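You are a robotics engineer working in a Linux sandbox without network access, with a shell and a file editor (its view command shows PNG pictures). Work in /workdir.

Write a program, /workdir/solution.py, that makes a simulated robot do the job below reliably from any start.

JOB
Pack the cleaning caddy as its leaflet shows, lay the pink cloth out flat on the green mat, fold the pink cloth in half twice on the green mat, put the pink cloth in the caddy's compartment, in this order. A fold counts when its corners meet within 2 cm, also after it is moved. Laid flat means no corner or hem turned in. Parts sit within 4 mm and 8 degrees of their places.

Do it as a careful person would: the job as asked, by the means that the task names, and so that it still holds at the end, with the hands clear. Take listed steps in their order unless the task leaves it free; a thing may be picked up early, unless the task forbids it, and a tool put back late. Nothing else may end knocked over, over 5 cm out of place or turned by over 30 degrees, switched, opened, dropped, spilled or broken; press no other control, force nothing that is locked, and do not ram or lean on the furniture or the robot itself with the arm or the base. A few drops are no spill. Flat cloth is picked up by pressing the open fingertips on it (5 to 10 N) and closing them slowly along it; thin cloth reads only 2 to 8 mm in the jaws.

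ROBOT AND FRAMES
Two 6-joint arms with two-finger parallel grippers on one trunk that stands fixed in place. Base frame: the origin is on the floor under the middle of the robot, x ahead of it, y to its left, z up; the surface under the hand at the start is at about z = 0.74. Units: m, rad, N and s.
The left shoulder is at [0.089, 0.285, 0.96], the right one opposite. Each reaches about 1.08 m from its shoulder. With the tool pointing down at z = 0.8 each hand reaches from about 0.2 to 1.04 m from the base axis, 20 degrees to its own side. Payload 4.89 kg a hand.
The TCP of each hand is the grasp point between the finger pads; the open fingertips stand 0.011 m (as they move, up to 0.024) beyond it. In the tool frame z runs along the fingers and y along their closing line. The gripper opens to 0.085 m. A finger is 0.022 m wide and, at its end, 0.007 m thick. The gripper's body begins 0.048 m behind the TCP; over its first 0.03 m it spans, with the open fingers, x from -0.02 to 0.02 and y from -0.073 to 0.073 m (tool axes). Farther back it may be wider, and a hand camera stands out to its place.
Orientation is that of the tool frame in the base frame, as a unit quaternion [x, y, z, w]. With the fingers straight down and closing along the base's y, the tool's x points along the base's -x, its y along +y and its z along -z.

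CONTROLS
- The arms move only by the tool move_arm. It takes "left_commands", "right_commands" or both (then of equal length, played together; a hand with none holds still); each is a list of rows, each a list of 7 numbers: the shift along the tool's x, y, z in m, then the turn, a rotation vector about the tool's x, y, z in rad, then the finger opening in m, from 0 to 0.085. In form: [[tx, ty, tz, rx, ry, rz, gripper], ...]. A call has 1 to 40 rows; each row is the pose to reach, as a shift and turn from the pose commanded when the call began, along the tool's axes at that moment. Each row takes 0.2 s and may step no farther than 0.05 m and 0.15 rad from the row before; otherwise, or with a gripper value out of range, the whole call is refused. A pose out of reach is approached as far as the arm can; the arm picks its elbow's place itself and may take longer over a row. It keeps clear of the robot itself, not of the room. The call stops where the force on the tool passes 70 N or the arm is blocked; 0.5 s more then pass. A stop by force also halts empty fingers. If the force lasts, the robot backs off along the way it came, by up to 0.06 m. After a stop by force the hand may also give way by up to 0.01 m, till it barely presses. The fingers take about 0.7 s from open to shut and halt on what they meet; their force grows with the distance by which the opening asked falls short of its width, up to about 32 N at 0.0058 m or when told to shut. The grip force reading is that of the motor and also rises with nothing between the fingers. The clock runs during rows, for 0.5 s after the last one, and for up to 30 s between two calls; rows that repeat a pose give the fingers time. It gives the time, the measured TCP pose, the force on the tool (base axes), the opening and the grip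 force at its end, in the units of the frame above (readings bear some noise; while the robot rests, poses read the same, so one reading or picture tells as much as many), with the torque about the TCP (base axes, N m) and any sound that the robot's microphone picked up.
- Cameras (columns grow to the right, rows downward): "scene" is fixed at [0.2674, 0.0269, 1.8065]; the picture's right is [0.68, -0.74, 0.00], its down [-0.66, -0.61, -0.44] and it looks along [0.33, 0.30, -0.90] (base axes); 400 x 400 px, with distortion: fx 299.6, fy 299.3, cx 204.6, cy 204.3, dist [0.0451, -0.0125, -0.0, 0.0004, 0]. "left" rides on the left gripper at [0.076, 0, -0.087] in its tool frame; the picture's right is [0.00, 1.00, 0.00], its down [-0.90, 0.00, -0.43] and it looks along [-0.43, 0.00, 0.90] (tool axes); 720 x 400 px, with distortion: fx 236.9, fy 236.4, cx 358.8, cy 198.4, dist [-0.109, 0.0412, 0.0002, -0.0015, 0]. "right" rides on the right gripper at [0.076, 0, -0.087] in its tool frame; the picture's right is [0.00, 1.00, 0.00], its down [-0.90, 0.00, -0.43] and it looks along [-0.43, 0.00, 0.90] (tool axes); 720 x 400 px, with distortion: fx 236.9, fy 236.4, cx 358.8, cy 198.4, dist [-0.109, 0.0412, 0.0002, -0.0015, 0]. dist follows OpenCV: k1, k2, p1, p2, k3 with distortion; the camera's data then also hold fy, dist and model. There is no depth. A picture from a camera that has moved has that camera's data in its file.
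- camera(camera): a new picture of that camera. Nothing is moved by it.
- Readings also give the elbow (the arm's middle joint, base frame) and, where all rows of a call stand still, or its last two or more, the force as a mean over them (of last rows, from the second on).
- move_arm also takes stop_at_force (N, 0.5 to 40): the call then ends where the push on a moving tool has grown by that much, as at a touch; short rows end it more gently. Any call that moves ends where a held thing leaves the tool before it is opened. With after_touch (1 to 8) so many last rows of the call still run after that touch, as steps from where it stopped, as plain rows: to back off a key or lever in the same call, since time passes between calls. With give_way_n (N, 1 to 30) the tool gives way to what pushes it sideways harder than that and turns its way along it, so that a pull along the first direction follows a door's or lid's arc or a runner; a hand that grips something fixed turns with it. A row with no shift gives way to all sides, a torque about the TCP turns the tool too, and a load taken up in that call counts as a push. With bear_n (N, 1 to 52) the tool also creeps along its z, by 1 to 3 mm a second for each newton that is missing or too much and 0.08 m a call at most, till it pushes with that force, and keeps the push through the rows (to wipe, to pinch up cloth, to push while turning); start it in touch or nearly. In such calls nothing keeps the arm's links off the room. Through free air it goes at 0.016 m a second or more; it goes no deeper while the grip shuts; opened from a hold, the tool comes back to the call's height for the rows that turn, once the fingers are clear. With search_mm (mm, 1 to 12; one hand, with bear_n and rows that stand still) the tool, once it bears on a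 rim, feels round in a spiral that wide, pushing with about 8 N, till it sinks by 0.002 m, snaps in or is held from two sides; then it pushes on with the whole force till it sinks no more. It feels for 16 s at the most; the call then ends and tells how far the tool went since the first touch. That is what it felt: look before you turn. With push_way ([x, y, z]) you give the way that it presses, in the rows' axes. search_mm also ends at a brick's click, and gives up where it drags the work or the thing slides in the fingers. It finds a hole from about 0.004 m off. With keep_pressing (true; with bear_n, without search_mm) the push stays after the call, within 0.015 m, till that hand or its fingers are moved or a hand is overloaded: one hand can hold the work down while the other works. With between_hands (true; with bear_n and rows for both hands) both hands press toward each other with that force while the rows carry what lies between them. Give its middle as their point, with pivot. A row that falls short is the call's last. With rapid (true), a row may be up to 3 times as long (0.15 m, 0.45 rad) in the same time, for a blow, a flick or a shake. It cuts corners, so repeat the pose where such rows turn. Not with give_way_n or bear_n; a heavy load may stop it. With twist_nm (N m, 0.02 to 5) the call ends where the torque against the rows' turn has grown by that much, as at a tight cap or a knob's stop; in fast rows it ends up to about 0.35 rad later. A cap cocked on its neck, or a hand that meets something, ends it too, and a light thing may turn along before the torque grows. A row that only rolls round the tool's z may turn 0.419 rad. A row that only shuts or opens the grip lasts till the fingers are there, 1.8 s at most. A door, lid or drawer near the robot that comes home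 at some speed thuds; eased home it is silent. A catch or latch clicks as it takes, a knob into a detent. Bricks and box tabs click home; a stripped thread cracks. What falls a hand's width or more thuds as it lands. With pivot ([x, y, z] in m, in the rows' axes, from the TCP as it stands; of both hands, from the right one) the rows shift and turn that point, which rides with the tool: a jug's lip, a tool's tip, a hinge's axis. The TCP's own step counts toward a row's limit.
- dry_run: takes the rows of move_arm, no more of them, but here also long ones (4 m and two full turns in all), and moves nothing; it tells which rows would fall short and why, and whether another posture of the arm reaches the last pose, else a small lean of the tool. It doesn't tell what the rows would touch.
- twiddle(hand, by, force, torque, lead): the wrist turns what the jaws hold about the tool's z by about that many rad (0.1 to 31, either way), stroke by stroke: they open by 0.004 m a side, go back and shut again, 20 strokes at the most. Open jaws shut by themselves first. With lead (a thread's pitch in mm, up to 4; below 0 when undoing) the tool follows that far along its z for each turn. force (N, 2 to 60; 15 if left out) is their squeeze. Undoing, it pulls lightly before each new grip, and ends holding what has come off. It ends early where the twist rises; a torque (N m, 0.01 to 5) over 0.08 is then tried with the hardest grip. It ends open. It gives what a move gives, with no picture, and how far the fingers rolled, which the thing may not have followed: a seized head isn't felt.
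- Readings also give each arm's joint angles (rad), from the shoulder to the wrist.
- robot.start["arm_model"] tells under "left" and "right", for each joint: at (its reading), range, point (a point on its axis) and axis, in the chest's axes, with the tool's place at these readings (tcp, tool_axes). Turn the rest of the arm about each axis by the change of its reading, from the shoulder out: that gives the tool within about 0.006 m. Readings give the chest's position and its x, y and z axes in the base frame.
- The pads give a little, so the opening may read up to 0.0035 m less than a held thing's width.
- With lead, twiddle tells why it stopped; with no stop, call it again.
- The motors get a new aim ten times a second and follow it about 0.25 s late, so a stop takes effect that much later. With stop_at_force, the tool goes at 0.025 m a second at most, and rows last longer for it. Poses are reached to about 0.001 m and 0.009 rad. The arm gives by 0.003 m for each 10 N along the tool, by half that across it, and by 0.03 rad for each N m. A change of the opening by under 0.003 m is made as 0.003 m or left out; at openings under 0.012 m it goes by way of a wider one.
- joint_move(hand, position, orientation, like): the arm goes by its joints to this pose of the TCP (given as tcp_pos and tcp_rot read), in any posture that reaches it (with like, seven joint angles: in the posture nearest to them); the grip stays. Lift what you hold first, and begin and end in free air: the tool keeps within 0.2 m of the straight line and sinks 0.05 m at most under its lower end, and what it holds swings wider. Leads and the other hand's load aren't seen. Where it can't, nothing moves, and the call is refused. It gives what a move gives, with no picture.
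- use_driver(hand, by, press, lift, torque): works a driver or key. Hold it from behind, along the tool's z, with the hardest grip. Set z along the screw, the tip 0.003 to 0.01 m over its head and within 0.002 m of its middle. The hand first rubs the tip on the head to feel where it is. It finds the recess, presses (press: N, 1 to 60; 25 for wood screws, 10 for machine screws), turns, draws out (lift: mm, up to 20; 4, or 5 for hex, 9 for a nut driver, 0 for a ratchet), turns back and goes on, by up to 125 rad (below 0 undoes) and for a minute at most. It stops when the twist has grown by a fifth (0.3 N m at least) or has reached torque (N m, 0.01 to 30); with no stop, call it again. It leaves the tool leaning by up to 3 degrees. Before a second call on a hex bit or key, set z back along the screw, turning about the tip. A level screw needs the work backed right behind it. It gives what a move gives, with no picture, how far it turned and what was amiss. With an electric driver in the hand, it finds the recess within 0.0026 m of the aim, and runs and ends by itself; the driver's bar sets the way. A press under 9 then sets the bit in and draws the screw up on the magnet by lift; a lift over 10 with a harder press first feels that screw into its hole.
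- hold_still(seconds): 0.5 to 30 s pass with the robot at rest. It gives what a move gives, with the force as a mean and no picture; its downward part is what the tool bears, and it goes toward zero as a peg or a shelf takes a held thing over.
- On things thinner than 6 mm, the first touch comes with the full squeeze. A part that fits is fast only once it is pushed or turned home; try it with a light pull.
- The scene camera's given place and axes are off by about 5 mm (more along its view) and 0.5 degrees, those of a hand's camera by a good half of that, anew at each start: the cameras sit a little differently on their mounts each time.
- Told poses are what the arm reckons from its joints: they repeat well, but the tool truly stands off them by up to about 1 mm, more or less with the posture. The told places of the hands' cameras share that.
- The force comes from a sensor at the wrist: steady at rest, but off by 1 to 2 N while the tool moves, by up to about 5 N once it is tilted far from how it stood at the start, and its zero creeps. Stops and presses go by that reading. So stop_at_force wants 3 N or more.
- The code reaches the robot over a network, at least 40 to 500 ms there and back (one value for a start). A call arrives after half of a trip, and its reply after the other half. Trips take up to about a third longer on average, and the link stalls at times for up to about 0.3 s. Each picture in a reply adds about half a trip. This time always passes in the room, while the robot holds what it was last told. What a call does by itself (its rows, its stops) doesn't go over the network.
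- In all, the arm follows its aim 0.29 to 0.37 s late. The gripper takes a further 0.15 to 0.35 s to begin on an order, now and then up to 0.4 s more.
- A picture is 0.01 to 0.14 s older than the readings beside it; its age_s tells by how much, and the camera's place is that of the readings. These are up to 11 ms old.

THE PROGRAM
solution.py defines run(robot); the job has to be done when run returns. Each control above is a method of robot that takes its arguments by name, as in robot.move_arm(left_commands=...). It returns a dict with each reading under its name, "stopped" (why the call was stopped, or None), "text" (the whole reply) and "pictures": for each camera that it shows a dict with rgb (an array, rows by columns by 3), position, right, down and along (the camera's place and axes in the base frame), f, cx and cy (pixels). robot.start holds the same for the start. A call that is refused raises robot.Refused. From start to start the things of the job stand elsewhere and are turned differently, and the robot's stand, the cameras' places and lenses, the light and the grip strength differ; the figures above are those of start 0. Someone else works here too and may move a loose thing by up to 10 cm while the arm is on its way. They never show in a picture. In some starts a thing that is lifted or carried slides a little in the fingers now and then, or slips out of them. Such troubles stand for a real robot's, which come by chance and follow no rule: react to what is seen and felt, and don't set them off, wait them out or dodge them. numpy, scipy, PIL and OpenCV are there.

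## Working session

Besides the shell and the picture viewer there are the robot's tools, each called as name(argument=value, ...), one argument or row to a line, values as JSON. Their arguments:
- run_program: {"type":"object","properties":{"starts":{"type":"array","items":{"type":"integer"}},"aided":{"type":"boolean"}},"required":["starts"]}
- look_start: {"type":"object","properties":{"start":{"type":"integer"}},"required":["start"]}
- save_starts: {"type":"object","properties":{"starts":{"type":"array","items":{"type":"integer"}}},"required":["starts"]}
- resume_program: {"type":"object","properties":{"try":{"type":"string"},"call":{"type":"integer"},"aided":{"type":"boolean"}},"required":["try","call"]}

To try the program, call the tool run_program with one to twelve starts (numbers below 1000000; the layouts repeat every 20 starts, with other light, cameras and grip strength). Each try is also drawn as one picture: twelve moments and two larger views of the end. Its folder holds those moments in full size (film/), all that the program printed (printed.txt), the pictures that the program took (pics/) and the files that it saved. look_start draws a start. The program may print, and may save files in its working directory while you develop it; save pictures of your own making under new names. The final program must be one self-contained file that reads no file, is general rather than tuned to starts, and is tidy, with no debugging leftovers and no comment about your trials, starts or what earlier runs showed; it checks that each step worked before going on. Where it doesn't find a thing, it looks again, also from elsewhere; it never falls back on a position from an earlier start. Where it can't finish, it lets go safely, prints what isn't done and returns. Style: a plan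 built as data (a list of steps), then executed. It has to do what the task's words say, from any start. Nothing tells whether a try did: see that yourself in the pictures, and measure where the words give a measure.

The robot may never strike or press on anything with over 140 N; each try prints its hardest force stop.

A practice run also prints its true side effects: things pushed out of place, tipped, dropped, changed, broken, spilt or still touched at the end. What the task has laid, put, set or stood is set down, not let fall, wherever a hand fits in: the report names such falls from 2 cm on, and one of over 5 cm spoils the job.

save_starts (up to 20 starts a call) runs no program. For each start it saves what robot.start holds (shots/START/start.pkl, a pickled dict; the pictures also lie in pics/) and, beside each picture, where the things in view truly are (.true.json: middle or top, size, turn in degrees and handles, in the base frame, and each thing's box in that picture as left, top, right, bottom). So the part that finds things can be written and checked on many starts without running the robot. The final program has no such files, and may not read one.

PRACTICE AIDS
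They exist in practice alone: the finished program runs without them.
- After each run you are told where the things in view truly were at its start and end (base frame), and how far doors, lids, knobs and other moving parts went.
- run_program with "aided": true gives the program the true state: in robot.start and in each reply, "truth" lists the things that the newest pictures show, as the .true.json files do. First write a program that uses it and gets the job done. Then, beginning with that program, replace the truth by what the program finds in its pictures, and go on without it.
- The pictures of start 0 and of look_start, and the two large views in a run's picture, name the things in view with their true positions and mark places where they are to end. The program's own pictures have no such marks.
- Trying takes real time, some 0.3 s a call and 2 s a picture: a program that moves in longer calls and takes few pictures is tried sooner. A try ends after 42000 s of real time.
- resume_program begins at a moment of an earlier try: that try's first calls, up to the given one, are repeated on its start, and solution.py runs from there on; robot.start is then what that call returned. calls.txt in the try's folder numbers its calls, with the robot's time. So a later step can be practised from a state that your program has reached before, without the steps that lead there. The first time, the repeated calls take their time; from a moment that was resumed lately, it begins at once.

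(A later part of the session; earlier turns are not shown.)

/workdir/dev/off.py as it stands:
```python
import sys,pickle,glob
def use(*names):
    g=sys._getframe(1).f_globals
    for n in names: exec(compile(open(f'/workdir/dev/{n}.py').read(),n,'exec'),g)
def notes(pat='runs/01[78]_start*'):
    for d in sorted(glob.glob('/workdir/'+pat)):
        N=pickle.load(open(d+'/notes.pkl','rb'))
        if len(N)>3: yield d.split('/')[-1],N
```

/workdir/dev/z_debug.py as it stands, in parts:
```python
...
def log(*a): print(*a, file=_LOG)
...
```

View /workdir/my/a.png

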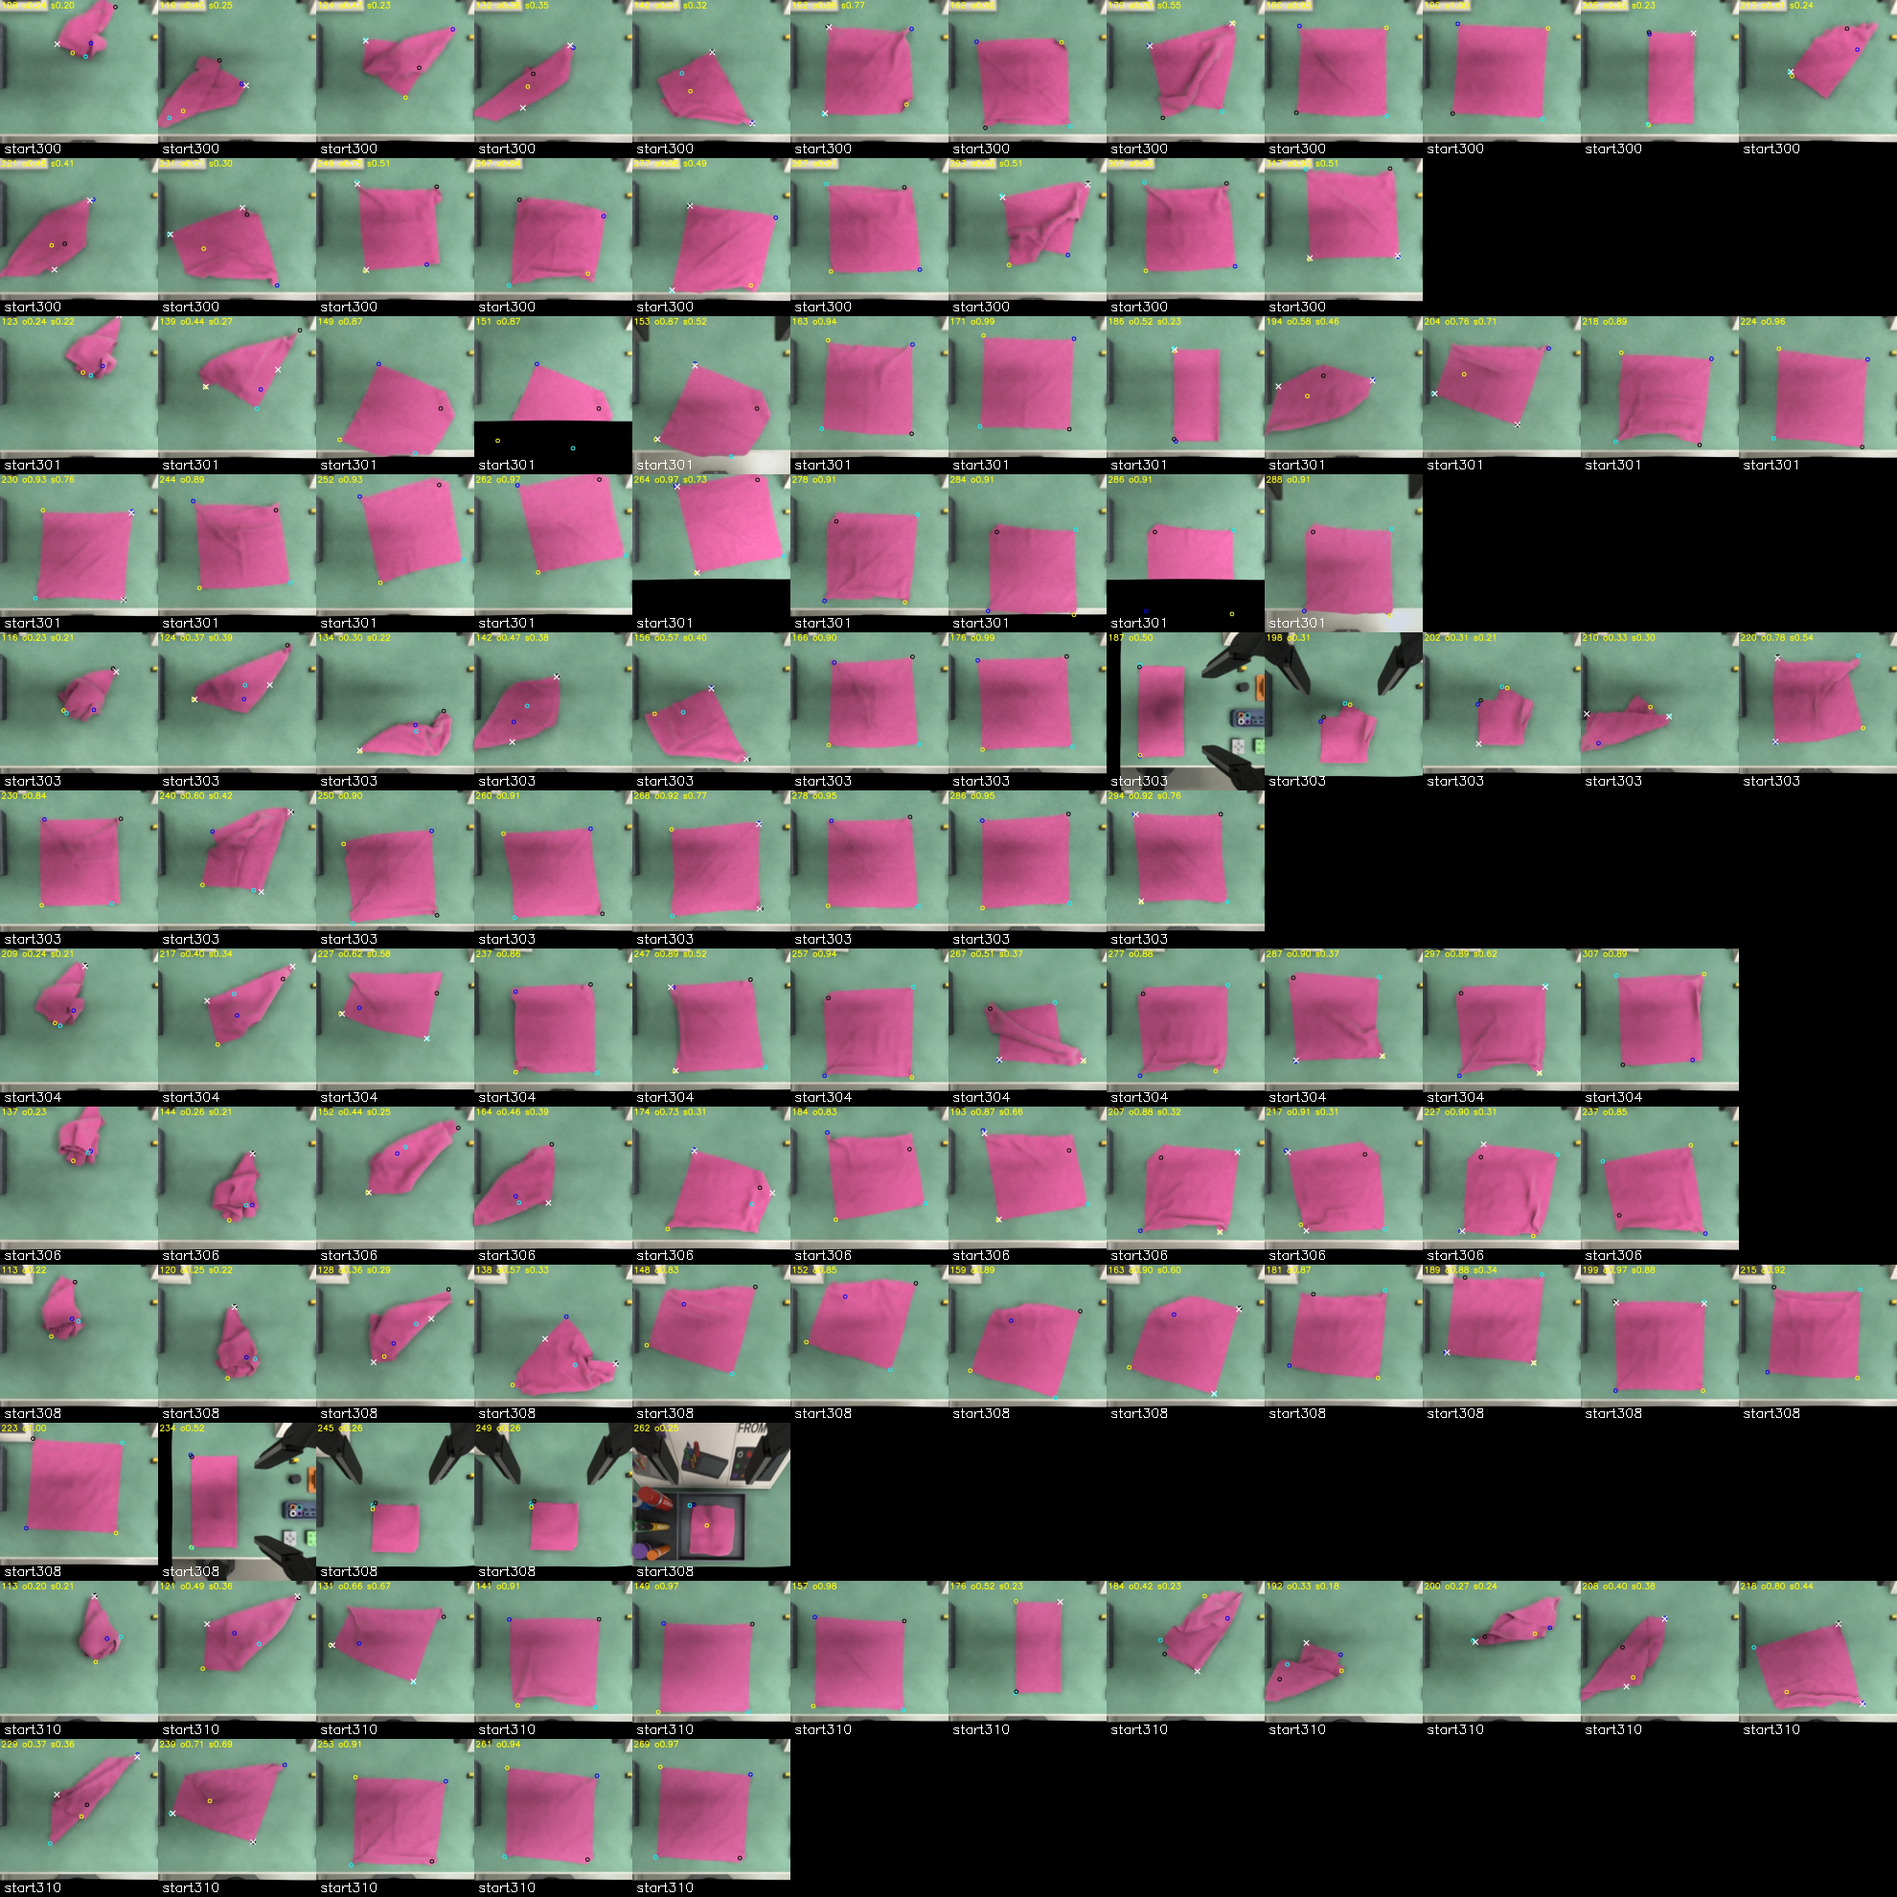

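```bash
cd /workdir; for d in runs/032_start30[0138]; do python3 - $d <<'E'
import sys,re
sec='start'; tot={}; sim={}; last=0
for l in open(sys.argv[1]+'/log.txt'):
    if l.startswith('== '): sec=l[3:14].strip().split()[0]
    m=re.search(r't=([\d.]+).*\((\d+)s\)',l)
    if m: tot[sec]=tot.get(sec,0)+int(m[2]); sim[sec]=sim.get(sec,0)+float(m[1])-last; last=float(m[1])
print(sys.argv[1],{k:(round(sim[k]),tot[k]) for k in tot})
E
done; sed -n '/^def spread/,/^def plan_shove/p' dev/v6/i_cloth.py; sed -n '/^def smooth/,/^def shortfalls/p' dev/v6/i_cloth.py; cat dev/t29.py dev/t27.py
```

```text
runs/032_start300 {'find': (28, 59), 'pack': (157, 404), 'lay': (657, 4400), 'fold': (30, 179)}
runs/032_start301 {'find': (29, 59), 'pack': (217, 523), 'lay': (521, 3257), 'fold': (40, 257)}
runs/032_start303 {'find': (26, 51), 'pack': (193, 482), 'lay': (542, 3649), 'fold': (72, 440)}
runs/032_start308 {'find': (31, 59), 'pack': (197, 469), 'lay': (356, 2165), 'fold': (76, 610), 'put': (51, 302)}
def spread(bench, spots, lift, yaws, way):
    """Holds the cloth up taut between both hands and draws it out on the mat. Returns where it was let go.

    Going forward it is drawn over the bench's front edge, which turns out whatever is tucked under.
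    """
    rig, zone = bench.rig, bench.zone
    pinch(bench, spots)
    carry(rig, lift, step=0.04)
    carry(rig, {hand: [(np.array([x, zone.middle[1] + SIDE[hand] * 0.185, z]), None, None)]
                for hand in HANDS for x, _, z in [rig.position(hand)]}, step=0.0025, stop_at_force=4)
    span = np.linalg.norm(tip_of(rig, 'left') - tip_of(rig, 'right'))
    log('   span %.3f way %d' % (span, way))
    if span > 0.35:
        raise Trouble('the hands hold opposite corners')
    start, end = (zone.front - 0.07, zone.front + 0.33) if way > 0 else (zone.back + 0.04, zone.front + 0.05)
    ends = {hand: np.array([end, zone.middle[1] + SIDE[hand] * (span / 2 - 0.004)]) for hand in HANDS}
    stations = dragging(np.interp(span, [0.27, 0.3], [0.255, 0.235]), abs(end - start))
    if way > 0:
        stations = stations[0], (end - start, 0.11, 0), (end - start - 0.11, 0.06, 0), stations[-1]
    lay = {hand: laying_way(rig, hand, ends[hand], np.array([way, 0]), yaws[hand], stations) for hand in HANDS}
    log('   lay leeway %.4f' % leeway(bench, lay))
    carry(rig, {hand: lay[hand][:1] for hand in HANDS}, step=0.025, rest=5)
    note_hang(bench, spots)
    carry(rig, {hand: lay[hand][1:] for hand in HANDS}, step=0.03)
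    show(bench, 'laid')
    let_go(rig, HANDS)
    return ends


def plan_shove(bench, outline):
def spread_worth(outline, first, second, belief, other_belief):
    """The chance of a gain from lifting the cloth by a believed corner and a second point of the outline."""
    chord, share = second.xy - first.xy, outline.area / CLOTH ** 2
    span = np.linalg.norm(chord)
    longest = outline.line[np.argmax(np.linalg.norm(outline.line - first.xy, axis=1))] - first.xy
    diagonal = unit(longest) if np.linalg.norm(longest) > 0.34 else -first.out
    slant, other_slant = np.degrees(np.arccos(np.clip([unit(chord) @ diagonal, unit(chord) @ second.out], -1, 1)))
    neighbour = (other_belief * np.interp(span, [0.245, 0.278, 0.305, 0.32], [0, 1, 1, 0]) * np.interp(share, [0.45, 0.62], [0.4, 1])
                 * np.interp([slant, other_slant], [15, 33, 57, 75], [0, 1, 1, 0]).prod())
    flank = (np.interp(span, [0.18, 0.25, 0.325, 0.35], [0, 0.55, 0.55, 0]) * np.interp(slant, [5, 16, 35, 55, 70], [0, 0.8, 1, 1, 0])
             * np.interp(np.degrees(second.angle), [140, 175], [1, 0.9]) * np.interp(np.linalg.norm(longest), [0.3, 0.345], [0.4, 1])
             * np.interp(share, [0.6, 0.75], [1, 0.6]) * np.interp(np.linalg.norm(longest - chord), [0.05, 0.09], [0, 1]))
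    if 0.42 < share < 0.55 and slant > 40 and np.linalg.norm(longest) > 0.38:
        return 0.0
    backward = abs(angle_of(first.xy + chord / 2 - outline.middle)) > 1.95
    return belief * max(neighbour, flank) * (0.6 if backward and share > 0.78 else 1)


def next_move(bench, outline, releases, afresh):
    """The most promising move that the arms can make: its routine, its plan and the belief in each hand's tip."""
    tips = outline.tips()
    beliefs = corner_beliefs(outline, tips, releases)
    anchor = releases[0].xy if len(releases) == 1 else outline.middle
    remoteness = np.array([np.linalg.norm(tip.xy - anchor) for tip in tips])
    choices = [(0.17 + 0.1 * beliefs[i] - 0.4 * (remoteness.max() - remoteness[i]) - 0.01 * tip.angle, (i,)) for i, tip in enumerate(tips)]
    if not afresh:
        choices += [(spread_worth(outline, tips[i], tips[j], beliefs[i], beliefs[j]), (i, j))
                    for i, j in itertools.permutations(range(len(tips)), 2)]
    for rank, (worth, taken) in enumerate(sorted(choices, reverse=True)):
        chosen = [tips[i] for i in taken]
        plan = plan_pick(bench, *chosen) if len(taken) == 1 else plan_spread(bench, outline, *chosen)
        if plan:
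            note_choice(bench, tips, beliefs, taken, worth)
            held = {hand: beliefs[min(taken, key=lambda i: np.linalg.norm(tips[i].xy - spot.xy))] for hand, spot in plan[0].items()}
            return (pick_and_trail if len(taken) == 1 else spread), plan, held
        log('   no way for', taken, round(worth, 2))
        plan = plan_shove(bench, outline) if rank == (6 if outline.area > 0.78 * CLOTH ** 2 else 0) else None
        if plan:
            return shove, plan, {}
    raise Trouble('no part of the cloth is within reach')


def lay_flat(bench):
    """Lifts and lays the cloth till it lies flat: what hangs lowest is a corner, and two neighbouring corners open it."""
    releases, smoothed = [Release(xy, 0.5) for xy in bench.let_go_at.values()], 0
    idle, best = (4, CLOTH ** 2) if bench.folds and not releases else (0, 0.0)
    bench.folds, bench.let_go_at = 0, {}
    for _ in range(ROUNDS):
        outline = bench.cloth = see_cloth(bench)
        if flatness(outline) < (0.008, 0.011, 0.015)[smoothed]:
            return
        nearly = outline.area > 0.8 * CLOTH ** 2 and outline.frame()[1] < 0.03 and smoothed < (2 if outline.area > 0.9 * CLOTH ** 2 else 1)
        routine, plan, held = smooth, nearly and plan_smooth(bench, outline), {}
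        smoothed = smoothed + 1 if plan else 0
        if not plan:
            idle = 0 if outline.area > best + 0.004 else idle + 1
            best = max(best, outline.area)
            routine, plan, held = next_move(bench, outline, releases, idle >= (2 if best < 0.7 * CLOTH ** 2 else 4))
        log('   MOVE', routine.__name__)
        try:
            places = routine(bench, *plan)
        except Trouble as trouble:
            log('TROUBLE', trouble)
            places = lay_down(bench)
        releases = [Release(xy, held.get(hand, 0.5)) for hand, xy in places.items()]
        if len(places) < 2 and not smoothed:
            best = 0.0
    raise Trouble('the cloth does not come to lie flat')
def smooth(bench, strokes):
    """Draws the rucks out of a cloth that is nearly flat, under the fingertips."""
    rig = bench.rig
    for spots, length in strokes:
        part_hands(bench, pinch_ways(bench, spots))
        rig.follow({hand: [(rig.position(hand) + at(share * length * spot.out, 0), None, None) for share in (0, 0, 0, 1, 1)]
                    for hand, spot in spots.items()}, step=0.008, bear_n=4)
        show(bench, 'stroked')
    return {}


def shortfalls(corners):
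import sys; sys.path.insert(0,'/workdir/dev')
import t15; from t15 import *
t15.log=lambda *a: print(*a) if not str(a[0]).startswith('   part') else None
for n in ('show','note_pinch','film','note_hang','note_choice'): setattr(t15,n,lambda *a:None)
for a in sys.argv[1:]:
    d,ks=a.split(':'); R=pickle.load(open(glob.glob('/workdir/runs/*'+d+'/cloth.pkl')[-1],'rb'))
    for r in [r for r in R if str(r['n']) in ks.split(',')]:
        bench=setup(r); o=spot_cloth(bench.view); print('==',d,r['n'],r['truth']['lies_open'],round(flatness(o),4)); t=time.time()
        touches=[]; touch_up(bench,o,touches); touch_up(bench,o,touches)
        routine,plan,held=next_move(bench,o,[],False,True); routine(bench,*plan); print(routine.__name__,round(time.time()-t,1))
import sys; sys.path.insert(0,'/workdir/dev')
import t15; from t15 import *
out=[]
t15.log=lambda *a: out.append(' '.join(str(x) for x in a)) if any(k in str(a[0]) for k in ('drapes','part')) else None
for n in ('show','note_pinch','film','note_hang'): setattr(t15,n,lambda *a:None)
class O:
    def __init__(s,mid,hx,hy,yaw=0):
        s.c=np.array(mid)+(np.array([[-1,-1],[1,-1],[1,1],[-1,1]])*[hx,hy])@np.array([heading(yaw),heading(yaw+np.pi/2)]); s.middle=np.array(mid); s.line=s.c
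    def frame(s): return s.c,0.0
    def corners(s): return s.c
for ox,oy in [(0,0),(-.05,-.05),(0,.05),(.1,.1),(.1,.05),(.05,.05),(-.05,.1),(-.1,-.05),(0,-.05),(-.1,.1),(-.05,0),(-.1,.05)]:
    f=Fake([0.5,0.1,1.1]); bench=setup_at(f,ox,oy); out.clear()
    bench.find_caddy=lambda *a: None
    bench.cloth=O(bench.zone.middle,0.148,0.148,0.1)
    def see(bench,above=None,height=0.3,z=0,yaw=0.0):
        turn=down(yaw,-0.15); tcp=at(above,MAT_Z+height)-turn.apply(CAMERA)
        part_hands(bench,{'left':[tip_pose(bench.rig,'left',tcp+turn.apply(UP)*tip_reach(OPEN),turn,OPEN)],'right':[aside(bench,'right')]})
        return O(above,0.148/bench.folds,0.074)
    t15.see_cloth=see
    oc=t15.carry
    def carry2(rig,ways,**k):
        g=leeway(bench,ways)
        if g<0.003: out.append('carry %.3f'%g)
        oc(rig,ways,**k)
    t15.carry=carry2
    for st in (fold_once,fold_again,stow):
        out.append('|'+st.__name__)
        try: st(bench)
        except Trouble as e: out.append('TROUBLE %s'%e)
    t15.carry=oc
    print((ox,oy),' '.join(o.strip() for o in out))
```

```bash
cd /workdir; for s in 302 305 307 309 311; do echo "=== $s"; grep -nE 'DROP|TROUBLE|FALLEN|fits|agreements|between|STOP' runs/032_start$s/log.txt | sed -n '/TEST DROP/,$p' | cut -c1-260 | head -24; done
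```

```text
=== 302
=== 305
77:   TEST DROP flux pen
78:#64 t=129.1 l[0.633, 0.4899, 0.8991] F[-0.4, -0.5, 0.1] w0.0096 STOP stopped in row 4 (left hand): the held thing left the tool; the commanded pose is now the measured one (5s)
82:TROUBLE the flux pen has slipped from the fingers
96:   fits [2918, 2914, 2914, 3485, 3478, 3486]
97:   agreements [0.8, 0.82, 0.78]
98:   FALLEN flux pen ([0.6856, 0.5309, 0.7517], [0.23, -0.97, 0.0]) true {'centre': [0.686, 0.529, 0.748], 'size': [0.017, 0.017, 0.118], 'yaw': -166.0, 'tilt': 90, 'foot_top_z': [0.738, 0.759]}
101:#82 t=165.6 l[0.6953, 0.4929, 0.7932] F[-0.2, -2.1, 2.4] w0.0312 stop_at_force=8 STOP stopped in row 14 (left hand): the force on the tool changed by as much as was asked; the commanded pose now lies on the row's line, as far along as t (9s)
103:TROUBLE could not get the fingers round the flux pen
117:   fits [2901, 2870, 2897, 3467, 3469, 3400]
118:   agreements [0.8, 0.82, 0.78]
119:   FALLEN flux pen ([0.6858, 0.5315, 0.7511], [0.23, -0.97, 0.0]) true {'centre': [0.686, 0.529, 0.748], 'size': [0.017, 0.017, 0.118], 'yaw': -166.0, 'tilt': 90, 'foot_top_z': [0.738, 0.759]}
122:#98 t=200.5 l[0.6953, 0.4936, 0.7929] F[-0.6, -1.3, 0.9] w0.0316 stop_at_force=8 STOP stopped in row 14 (left hand): the force on the tool changed by as much as was asked; the commanded pose now lies on the row's line, as far along as t (8s)
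124:TROUBLE could not get the fingers round the flux pen
138:   fits [2905, 2914, 2907, 3483, 3480, 3468]
139:   agreements [0.8, 0.82, 0.77]
140:   FALLEN flux pen ([0.6857, 0.5311, 0.7515], [0.23, -0.97, 0.0]) true {'centre': [0.686, 0.529, 0.748], 'size': [0.017, 0.017, 0.118], 'yaw': -166.0, 'tilt': 90, 'foot_top_z': [0.738, 0.759]}
143:#114 t=235.8 l[0.6953, 0.493, 0.7933] F[-1.1, -1.4, 1.8] w0.0308 stop_at_force=8 STOP stopped in row 14 (left hand): the force on the tool changed by as much as was asked; the commanded pose now lies on the row's line, as far along as t (7s)
145:TROUBLE could not get the fingers round the flux pen
=== 307
=== 309
107:   TEST DROP grease pot
112:TROUBLE the grease pot has slipped from the fingers
126:   fits [571, 236, 236, 2610, 2610, 2610]
127:   agreements [0.53, 0.64, 0.67]
128:   FALLEN grease pot ([0.5486, 0.0729, 0.7663], [0.06, 0.0, -1.0]) true {'centre': [0.549, 0.075, 0.765], 'size': [0.044, 0.044, 0.05], 'yaw': 45.0, 'tilt': 180, 'foot_top_z': [0.74, 0.79]}
129:TROUBLE no room to grip the grease pot
143:   fits [379, 384, 385, 2437, 299, 297]
144:   agreements [0.39, 0.55, 0.64]
145:   FALLEN grease pot ([0.5486, 0.0719, 0.7653], [0.01, -0.07, -1.0]) true {'centre': [0.549, 0.075, 0.765], 'size': [0.044, 0.044, 0.05], 'yaw': 45.0, 'tilt': 180, 'foot_top_z': [0.74, 0.79]}
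146:TROUBLE no room to grip the grease pot
160:   fits [433, 438, 432, 1951, 400, 399]
161:   agreements [0.2, 0.4, 0.55]
162:   FALLEN grease pot None true {'centre': [0.549, 0.075, 0.765], 'size': [0.044, 0.044, 0.05], 'yaw': 45.0, 'tilt': 180, 'foot_top_z': [0.74, 0.79]}
171:   fits [387, 388, 389, 2449, 2397, 2346]
172:   agreements [0.43, 0.55, 0.66]
173:   FALLEN grease pot ([0.5484, 0.072, 0.7657], [0.02, -0.07, -1.0]) true {'centre': [0.549, 0.075, 0.765], 'size': [0.044, 0.044, 0.05], 'yaw': 45.0, 'tilt': 180, 'foot_top_z': [0.74, 0.79]}
174:TROUBLE no room to grip the grease pot
=== 311
122:   TEST DROP solder tube
123:#103 t=227.5 l[0.533, 0.4583, 0.8971] F[-0.3, 0.3, 0.4] w0.0224 STOP stopped in row 4 (left hand): the arm was blocked (forearm on something outside); the commanded pose is now the measured one (5s)
125:#105 t=231.0 l[0.5305, 0.4469, 0.8993] F[-0.5, 0.7, 0.6] w0.0368 STOP stopped in row 2 (left hand): the arm was blocked; the commanded pose is now the measured one (4s)
127:TROUBLE the solder tube has slipped from the fingers
135:#113 t=244.8 l[0.5906, 0.4377, 1.0997] F[-0.3, 0.5, 0.1] w0.0852 STOP stopped in row 6 (left hand): the arm was blocked (forearm on something outside); the commanded pose is now the measured one (5s)
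136:TROUBLE stopped in row 6 (left hand): the arm was blocked (forearm on something outside); the commanded pose is now the measured one
144:#120 t=254.3 l[0.591, 0.4383, 1.1005] F[0.1, 0.3, -0.1] w0.0852 STOP stopped in row 6 (left hand): the arm was blocked (forearm on something outside); the commanded pose is now the measured one (5s)
145:TROUBLE stopped in row 6 (left hand): the arm was blocked (forearm on something outside); the commanded pose is now the measured one
153:#127 t=264.0 l[0.5918, 0.4391, 1.1002] F[0.1, 0.6, -0.2] w0.0852 STOP stopped in row 7 (left hand): the arm was blocked (forearm on something outside); the commanded pose is now the measured one (5s)
154:TROUBLE stopped in row 7 (left hand): the arm was blocked (forearm on something outside); the commanded pose is now the measured one
```

```bash
cd /workdir; for s in 302 307; do echo "=== $s"; head -1 runs/032_start$s/log.txt; grep -nE '^==|TROUBLE|FALLEN|fits|agreements|between|STOP' runs/032_start$s/log.txt | grep -B4 -A22 -m1 TROUBLE | cut -c1-250; done; sed -n '112,136p' runs/032_start311/log.txt | cut -c1-200
```

```text
=== 302
VARIANT 2 DROP solder tube
30:#26 t=52.0 l[0.7795, 0.5626, 0.8084] F[-0.5, 0.0, -0.9] w0.0328 stop_at_force=10 STOP stopped in row 6 (left hand): the force on the tool changed by as much as was asked; the commanded pose now lies on the row's line, as far along as th (8s)
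35:== pack the contact cleaner can
41:   between 0.94
48:#41 t=81.0 l[0.7427, 0.4253, 1.0008] F[-0.6, -0.1, 0.0] w0.0312 STOP stopped in row 8 (left hand): the held thing left the tool; the commanded pose is now the measured one heard: thud (6s)
49:TROUBLE stopped in row 8 (left hand): the held thing left the tool; the commanded pose is now the measured one
52:== pack the contact cleaner can
63:   fits [7641, 7642, 7570, 8105, 8092, 8199]
64:   agreements [0.81, 0.79, 0.66]
65:   FALLEN contact cleaner can ([0.7323, 0.2991, 0.7669], [0.97, -0.24, 0.0]) true {'centre': [0.733, 0.3, 0.764], 'size': [0.038, 0.038, 0.104], 'yaw': -103.0, 'tilt': 90, 'foot_top_z': [0.742, 0.786]}
68:#56 t=110.4 l[0.7486, 0.295, 0.7929] F[-0.5, -0.1, 1.7] w0.0525 stop_at_force=8 STOP stopped in row 14 (left hand): the force on the tool changed by as much as was asked; the commanded pose now lies on the row's line, as far along as t (9s)
70:TROUBLE could not get the fingers round the contact cleaner can
73:== pack the contact cleaner can
74:TROUBLE the caddy is not to be seen
77:== pack the contact cleaner can
78:TROUBLE the caddy is not to be seen
=== 307
VARIANT 0 DROP None
29:#25 t=52.5 l[0.8256, 0.6127, 0.8056] F[2.7, 0.8, 0.0] w0.0331 stop_at_force=8 STOP stopped in row 10 (left hand): the force on the tool changed by as much as was asked; the commanded pose now lies on the row's line, as far along as t (10s)
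34:== pack the contact cleaner can
40:   between 0.89
43:#36 t=72.9 l[0.8174, 0.5494, 0.9541] F[1.2, 0.4, -0.3] w0.0312 STOP stopped in row 11 (left hand): the held thing left the tool; the commanded pose is now the measured one heard: thud (9s)
44:TROUBLE stopped in row 11 (left hand): the held thing left the tool; the commanded pose is now the measured one
47:== pack the contact cleaner can
58:   fits [8712, 8707, 8703, 8163, 8177, 8176]
59:   agreements [0.87, 0.83, 0.85]
60:   FALLEN contact cleaner can ([0.7343, 0.4683, 0.7609], [-0.17, 0.98, 0.11]) true {'centre': [0.734, 0.468, 0.764], 'size': [0.038, 0.038, 0.104], 'yaw': -173.0, 'tilt': 90, 'foot_top_z': [0.736, 0.791]}
61:TROUBLE no room to grip the contact cleaner can
64:== pack the contact cleaner can
75:   fits [8687, 8689, 8647, 8183, 8181, 8175]
76:   agreements [0.84, 0.82, 0.83]
77:   FALLEN contact cleaner can ([0.7334, 0.4665, 0.7634], [-0.15, 0.99, 0.0]) true {'centre': [0.734, 0.468, 0.764], 'size': [0.038, 0.038, 0.104], 'yaw': -173.0, 'tilt': 90, 'foot_top_z': [0.736, 0.791]}
78:TROUBLE no room to grip the contact cleaner can
81:== pack the contact cleaner can
92:   fits [8710, 8712, 8700, 8206, 8217, 8216]
93:   agreements [0.85, 0.81, 0.83]
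94:   FALLEN contact cleaner can ([0.7331, 0.4663, 0.7643], [-0.14, 0.99, 0.0]) true {'centre': [0.734, 0.468, 0.764], 'size': [0.038, 0.038, 0.104], 'yaw': -173.0, 'tilt': 90, 'foot_top_z': [0.736, 0.791]}
95:TROUBLE no room to grip the contact cleaner can
== pack the solder tube
#95 t=214.4 l[0.5517, 0.3536, 0.88] F[0.2, 0.2, 0.2] w0.0368  (17s)
#96 t=217.0 l[0.5327, 0.4609, 0.8801] F[-0.5, -0.5, -0.1] w0.0368  (5s)
#97 pic left
#98 t=218.7 l[0.5316, 0.4612, 0.8644] F[-0.7, 0.2, 0.2] w0.0368  (3s)
#99 t=221.5 l[0.5321, 0.4614, 0.8235] F[-0.9, 0.1, 0.0] w0.0368 stop_at_force=8  (5s)
#100 pic left
   between 0.88
#101 t=224.2 l[0.5321, 0.4614, 0.8237] F[-0.9, -0.1, 0.2] w0.0224  (5s)
#102 t=225.7 l[0.5328, 0.461, 0.8734] F[-0.6, -0.3, -0.6] w0.0224  (4s)
   TEST DROP solder tube
#103 t=227.5 l[0.533, 0.4583, 0.8971] F[-0.3, 0.3, 0.4] w0.0224 STOP stopped in row 4 (left hand): the arm was blocked (forearm on something outside); the commanded pose is now the measured one (5s)
#104 t=229.1 l[0.5327, 0.4581, 0.8967] F[-0.5, 0.2, 0.6] w0.0368  (4s)
#105 t=231.0 l[0.5305, 0.4469, 0.8993] F[-0.5, 0.7, 0.6] w0.0368 STOP stopped in row 2 (left hand): the arm was blocked; the commanded pose is now the measured one (4s)
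#106 t=232.8 l[0.5308, 0.4463, 0.899] F[-0.3, 0.5, 0.6] w0.0000  (3s)
TROUBLE the solder tube has slipped from the fingers
#107 t=234.4 l[0.5308, 0.4463, 0.899] F[-0.4, 0.7, 0.7] w0.0120  (3s)
#108 t=235.8 l[0.5307, 0.4463, 0.95] F[-0.5, 0.2, -0.1] w0.0120  (2s)
== pack the solder tube
#109 t=239.3 l[0.5606, 0.3046, 1.1006] F[-0.2, 0.1, 0.1] w0.0852  (6s)
#110 pic left
#111 t=241.5 l[0.5597, 0.3039, 1.1008] F[-0.1, 0.3, 0.0] w0.0852  (3s)
#112 pic left
#113 t=244.8 l[0.5906, 0.4377, 1.0997] F[-0.3, 0.5, 0.1] w0.0852 STOP stopped in row 6 (left hand): the arm was blocked (forearm on something outside); the commanded pose is now the measured one (5s)
TROUBLE stopped in row 6 (left hand): the arm was blocked (forearm on something outside); the commanded pose is now the measured one
```

```bash
cd /workdir; for f in runs/0*/log.txt; do awk -v f=$f '/^== /{s=$0} /TEST DROP/{td=1} /left the tool|has slipped from/{ if (s ~ /pack/ && !td && last!=s) {print f, s, "|", prev2, "|", prev, "|", substr($0,1,90); last=s}} {prev2=prev; prev=substr($0,1,90)}' $f; done; grep -c '^== pack' runs/0*/log.txt | awk -F: '{s+=$2} END{print s}'; sed -n '35,50p' runs/032_start302/log.txt | cut -c1-150;  sed -n '66,80p' runs/032_start302/log.txt | cut -c1-150
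```

```text
runs/019_start111/log.txt == pack alcohol bottle | #22 t=40.8 l[0.4917, 0.3859, 0.8005] F[1.1, -0.7, -0.6] w0.0326  (6s) | #23 t=41.9 l[0.4921, 0.3861, 0.8499] F[1.5, -1.8, -1.6] w0.0326  (3s) | #24 t=43.9 l[0.6156, 0.441, 0.9402] F[1.4, -0.7, -1.1] w0.0272 STOP stopped in row 7 (left
runs/021_start201/log.txt == pack solder tube | #99 t=204.1 l[0.7285, 0.1864, 0.823] F[0.2, -0.5, -0.5] w0.0228  (5s) | #100 t=205.6 l[0.7292, 0.1856, 0.8734] F[0.3, 0.1, -1.4] w0.0228  (4s) | #101 t=207.6 l[0.6853, 0.3473, 0.9621] F[0.1, -0.4, -0.4] w0.0156 STOP stopped in row 7 (l
runs/022_start216/log.txt == pack solder tube | #96 pic left | #97 t=191.6 l[0.6037, 0.5276, 0.8239] F[-0.6, 0.6, 0.2] w0.0228  (7s) | #98 t=193.0 l[0.6033, 0.5272, 0.8736] F[-0.7, 0.0, -0.1] w0.0127 STOP stopped in row 2 (le
runs/022_start222/log.txt == pack contact cleaner can | #38 t=74.4 l[0.778, 0.5075, 0.9508] F[0.1, 0.6, -1.7] w0.0380  (12s) | #39 pic left | #40 t=78.4 l[0.6794, 0.4354, 0.9995] F[-0.2, -0.6, -0.6] w0.0312 STOP stopped in row 15 (l
runs/022_start222/log.txt == pack grease pot | #197 pic left | #198 t=400.9 l[0.5296, 0.2858, 0.7964] F[0.5, 1.2, -0.1] w0.0432  (6s) | #199 t=402.2 l[0.5297, 0.2858, 0.8462] F[0.4, 1.1, -0.8] w0.0367 STOP stopped in row 2 (le
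runs/032_start302/log.txt == pack the contact cleaner can | #39 t=78.2 l[0.682, 0.4354, 1.0007] F[0.0, 0.1, -1.0] w0.0380  (16s) | #40 pic left | #41 t=81.0 l[0.7427, 0.4253, 1.0008] F[-0.6, -0.1, 0.0] w0.0312 STOP stopped in row 8 (lef
runs/032_start307/log.txt == pack the contact cleaner can | #34 t=68.5 l[0.5362, 0.358, 0.8128] F[1.4, 0.8, 0.3] w0.0376  (7s) | #35 t=69.8 l[0.5358, 0.3575, 0.8627] F[0.7, 0.1, -1.1] w0.0376  (4s) | #36 t=72.9 l[0.8174, 0.5494, 0.9541] F[1.2, 0.4, -0.3] w0.0312 STOP stopped in row 11 (lef
283
== pack the contact cleaner can
#30 t=59.2 l[0.5412, 0.137, 0.8964] F[-0.5, 0.2, -0.3] w0.0528  (8s)
#31 pic left
#32 t=60.9 l[0.5435, 0.1423, 0.8803] F[-0.2, -0.1, -0.4] w0.0528  (3s)
#33 t=64.5 l[0.5432, 0.1424, 0.8122] F[-0.8, -0.4, -0.2] w0.0528 stop_at_force=8  (9s)
#34 pic left
   between 0.94
#35 t=67.1 l[0.5431, 0.1424, 0.8123] F[-0.8, -0.4, 0.1] w0.0380  (6s)
#36 t=68.6 l[0.5434, 0.1414, 0.8624] F[-0.6, 0.2, -1.2] w0.0380  (5s)
#37 t=72.7 l[0.7775, 0.5056, 0.9528] F[-0.1, -0.1, -1.2] w0.0380  (11s)
#38 pic left
#39 t=78.2 l[0.682, 0.4354, 1.0007] F[0.0, 0.1, -1.0] w0.0380  (16s)
#40 pic left
#41 t=81.0 l[0.7427, 0.4253, 1.0008] F[-0.6, -0.1, 0.0] w0.0312 STOP stopped in row 8 (left hand): the held thing left the tool; the commanded pose is
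TROUBLE stopped in row 8 (left hand): the held thing left the tool; the commanded pose is now the measured one
#42 t=82.5 l[0.7426, 0.4254, 1.0008] F[-0.6, -0.1, -0.1] w0.0432  (3s)
#54 t=105.8 l[0.7495, 0.295, 0.8645] F[-0.5, 0.4, 0.3] w0.0525  (16s)
#55 t=106.8 l[0.7491, 0.2949, 0.8492] F[-0.7, 0.0, -0.3] w0.0525  (2s)
#56 t=110.4 l[0.7486, 0.295, 0.7929] F[-0.5, -0.1, 1.7] w0.0525 stop_at_force=8 STOP stopped in row 14 (left hand): the force on the tool changed by a
#57 t=111.8 l[0.7489, 0.2945, 0.8642] F[-0.4, 0.0, -0.2] w0.0525  (4s)
TROUBLE could not get the fingers round the contact cleaner can
#58 t=113.2 l[0.7484, 0.2945, 0.8643] F[-0.3, 0.2, -0.4] w0.0645  (4s)
#59 t=114.5 l[0.7486, 0.2943, 0.9503] F[-0.2, 0.4, -0.4] w0.0645  (2s)
== pack the contact cleaner can
TROUBLE the caddy is not to be seen
#60 t=116.8 l[0.7485, 0.2944, 0.9501] F[-0.3, 0.3, -0.3] w0.0764  (4s)
#61 t=117.9 l[0.7485, 0.2943, 0.9501] F[-0.4, 0.2, -0.3] w0.0764  (2s)
== pack the contact cleaner can
TROUBLE the caddy is not to be seen
#62 t=121.0 l[0.7485, 0.2943, 0.9501] F[-0.3, 0.4, -0.3] w0.0853  (6s)
#63 t=122.1 l[0.7485, 0.2944, 0.9501] F[-0.4, 0.5, -0.4] w0.0853  (2s)
```

```bash
cd /workdir; cat dev/t15.py; ls runs/032_start311 runs/032_start311/film | head -40; grep -nE '^ *(103|113|120)' runs/032_start311/calls.txt | cut -c1-600; cat runs/032_start311/printed.txt | head
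```

```text
import sys,os; sys.path.insert(0,'/workdir/dev'); os.chdir('/tmp')
from off import *
use('a_core','b_room','c_sight','d_items','f_bench','g_pack','h_outline','i_cloth','j_fold','z_debug')
log=lambda *a: print(*a) if any(k in str(a[0]) for k in ('CHOICE','lanes','leeway','no way')) else None
class Fake:
    def __init__(s,tcp):
        s.start={'arm_model':MODEL,'chest position':[0,0,0.96],'chest axes':np.eye(3),'left_tcp_pos':tcp,'left_tcp_rot':[0,1,0,0],'right_tcp_pos':[0.4369,-0.279,1.06],'right_tcp_rot':[0,1,0,0],'left_grip_width':0.085,'right_grip_width':0.085}; s.n=0; s.truth={}
    def move_arm(s,**kw):
        r=dict(s.start); r['stopped']=None
        for h in HANDS:
            if h+'_commands' in kw:
                rows=np.array(kw[h+'_commands']); assert len(rows)<=40
                if kw.get('stop_at_force')==4: rows=rows[:8]; r['stopped']='force'
                d=np.diff(np.r_[np.zeros((1,3)),rows[:,:3]],axis=0); assert np.linalg.norm(d,axis=1).max()<=(0.15 if kw.get('rapid') else 0.05)
                Rr=Rot.from_quat(r[h+'_tcp_rot']); r[h+'_tcp_pos']=np.array(r[h+'_tcp_pos'])+Rr.apply(rows[-1,:3]); r[h+'_tcp_rot']=(Rr*Rot.from_rotvec(rows[-1,3:6])).as_quat(); r[h+'_grip_width']=max(rows[-1,6],0.0035)
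        s.start=r; return r
def setup(r):
    rig=Rig(Fake(r['tcp'])); bench=Bench(rig); z=r['zone']; bench.corner=np.array([z['front'],z['left']+0.357]); bench.room=Room(bench.corner[1]+0.021,z['front']+float(os.environ.get('BACK',0.39))); bench.room.things['caddy']=Caddy((z['front']+0.253,z['left']+0.165),0)
    for item in ITEMS: bench.room.things[item.name]=bench.seat_of(item)
    bench.zone=Zone(z['front'],bench.room.boards_x,z['right'],z['left']); rig.robot.truth={'pink cloth':r['truth']}
    bench.view=View(r['pic'],r['tcp'],Rot.from_quat(r['quat']),r['width']); return bench
if __name__=='__main__':
  for a in sys.argv[1:]:
    d,ks=a.split(':'); R=pickle.load(open(glob.glob('/workdir/runs/*'+d+'/cloth.pkl')[-1],'rb'))
    for k in ks.split(','):
        r=R[int(k)]; bench=setup(r); o=spot_cloth(bench.view); record(bench,o)
        t=time.time(); routine,plan,held=next_move(bench,o,[],False); print(d,k,'front %.2f'%bench.zone.front,routine.__name__,{h:round(float(b),2) for h,b in held.items()},round(time.time()-t,1),'s')
        try: routine(bench,*plan)
        except Trouble as e: print(e)
runs/032_start311:
calls.txt
film
film.png
log.txt
pics
printed.txt
solution.py

runs/032_start311/film:
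00_0s.png
01_23s.png
02_38s.png
03_63s.png
04_77s.png
05_100s.png
06_113s.png
07_139s.png
08_162s.png
09_197s.png
10_227s.png
11_267s.png
103:103 227.5 s move_arm
113:113 244.8 s move_arm
120:120 254.3 s move_arm
Could not pack the solder tube: the solder tube has slipped from the fingers.
Could not pack the solder tube: stopped in row 6 (left hand): the arm was blocked (forearm on something outside); the commanded pose is now the measured one.
Could not pack the solder tube: stopped in row 6 (left hand): the arm was blocked (forearm on something outside); the commanded pose is now the measured one.
Could not pack the solder tube: stopped in row 7 (left hand): the arm was blocked (forearm on something outside); the commanded pose is now the measured one.
Not done: pack the solder tube; find room for the cloth; lay the cloth out flat; fold the cloth in half; fold the cloth in half again; put the cloth in the compartment.
```

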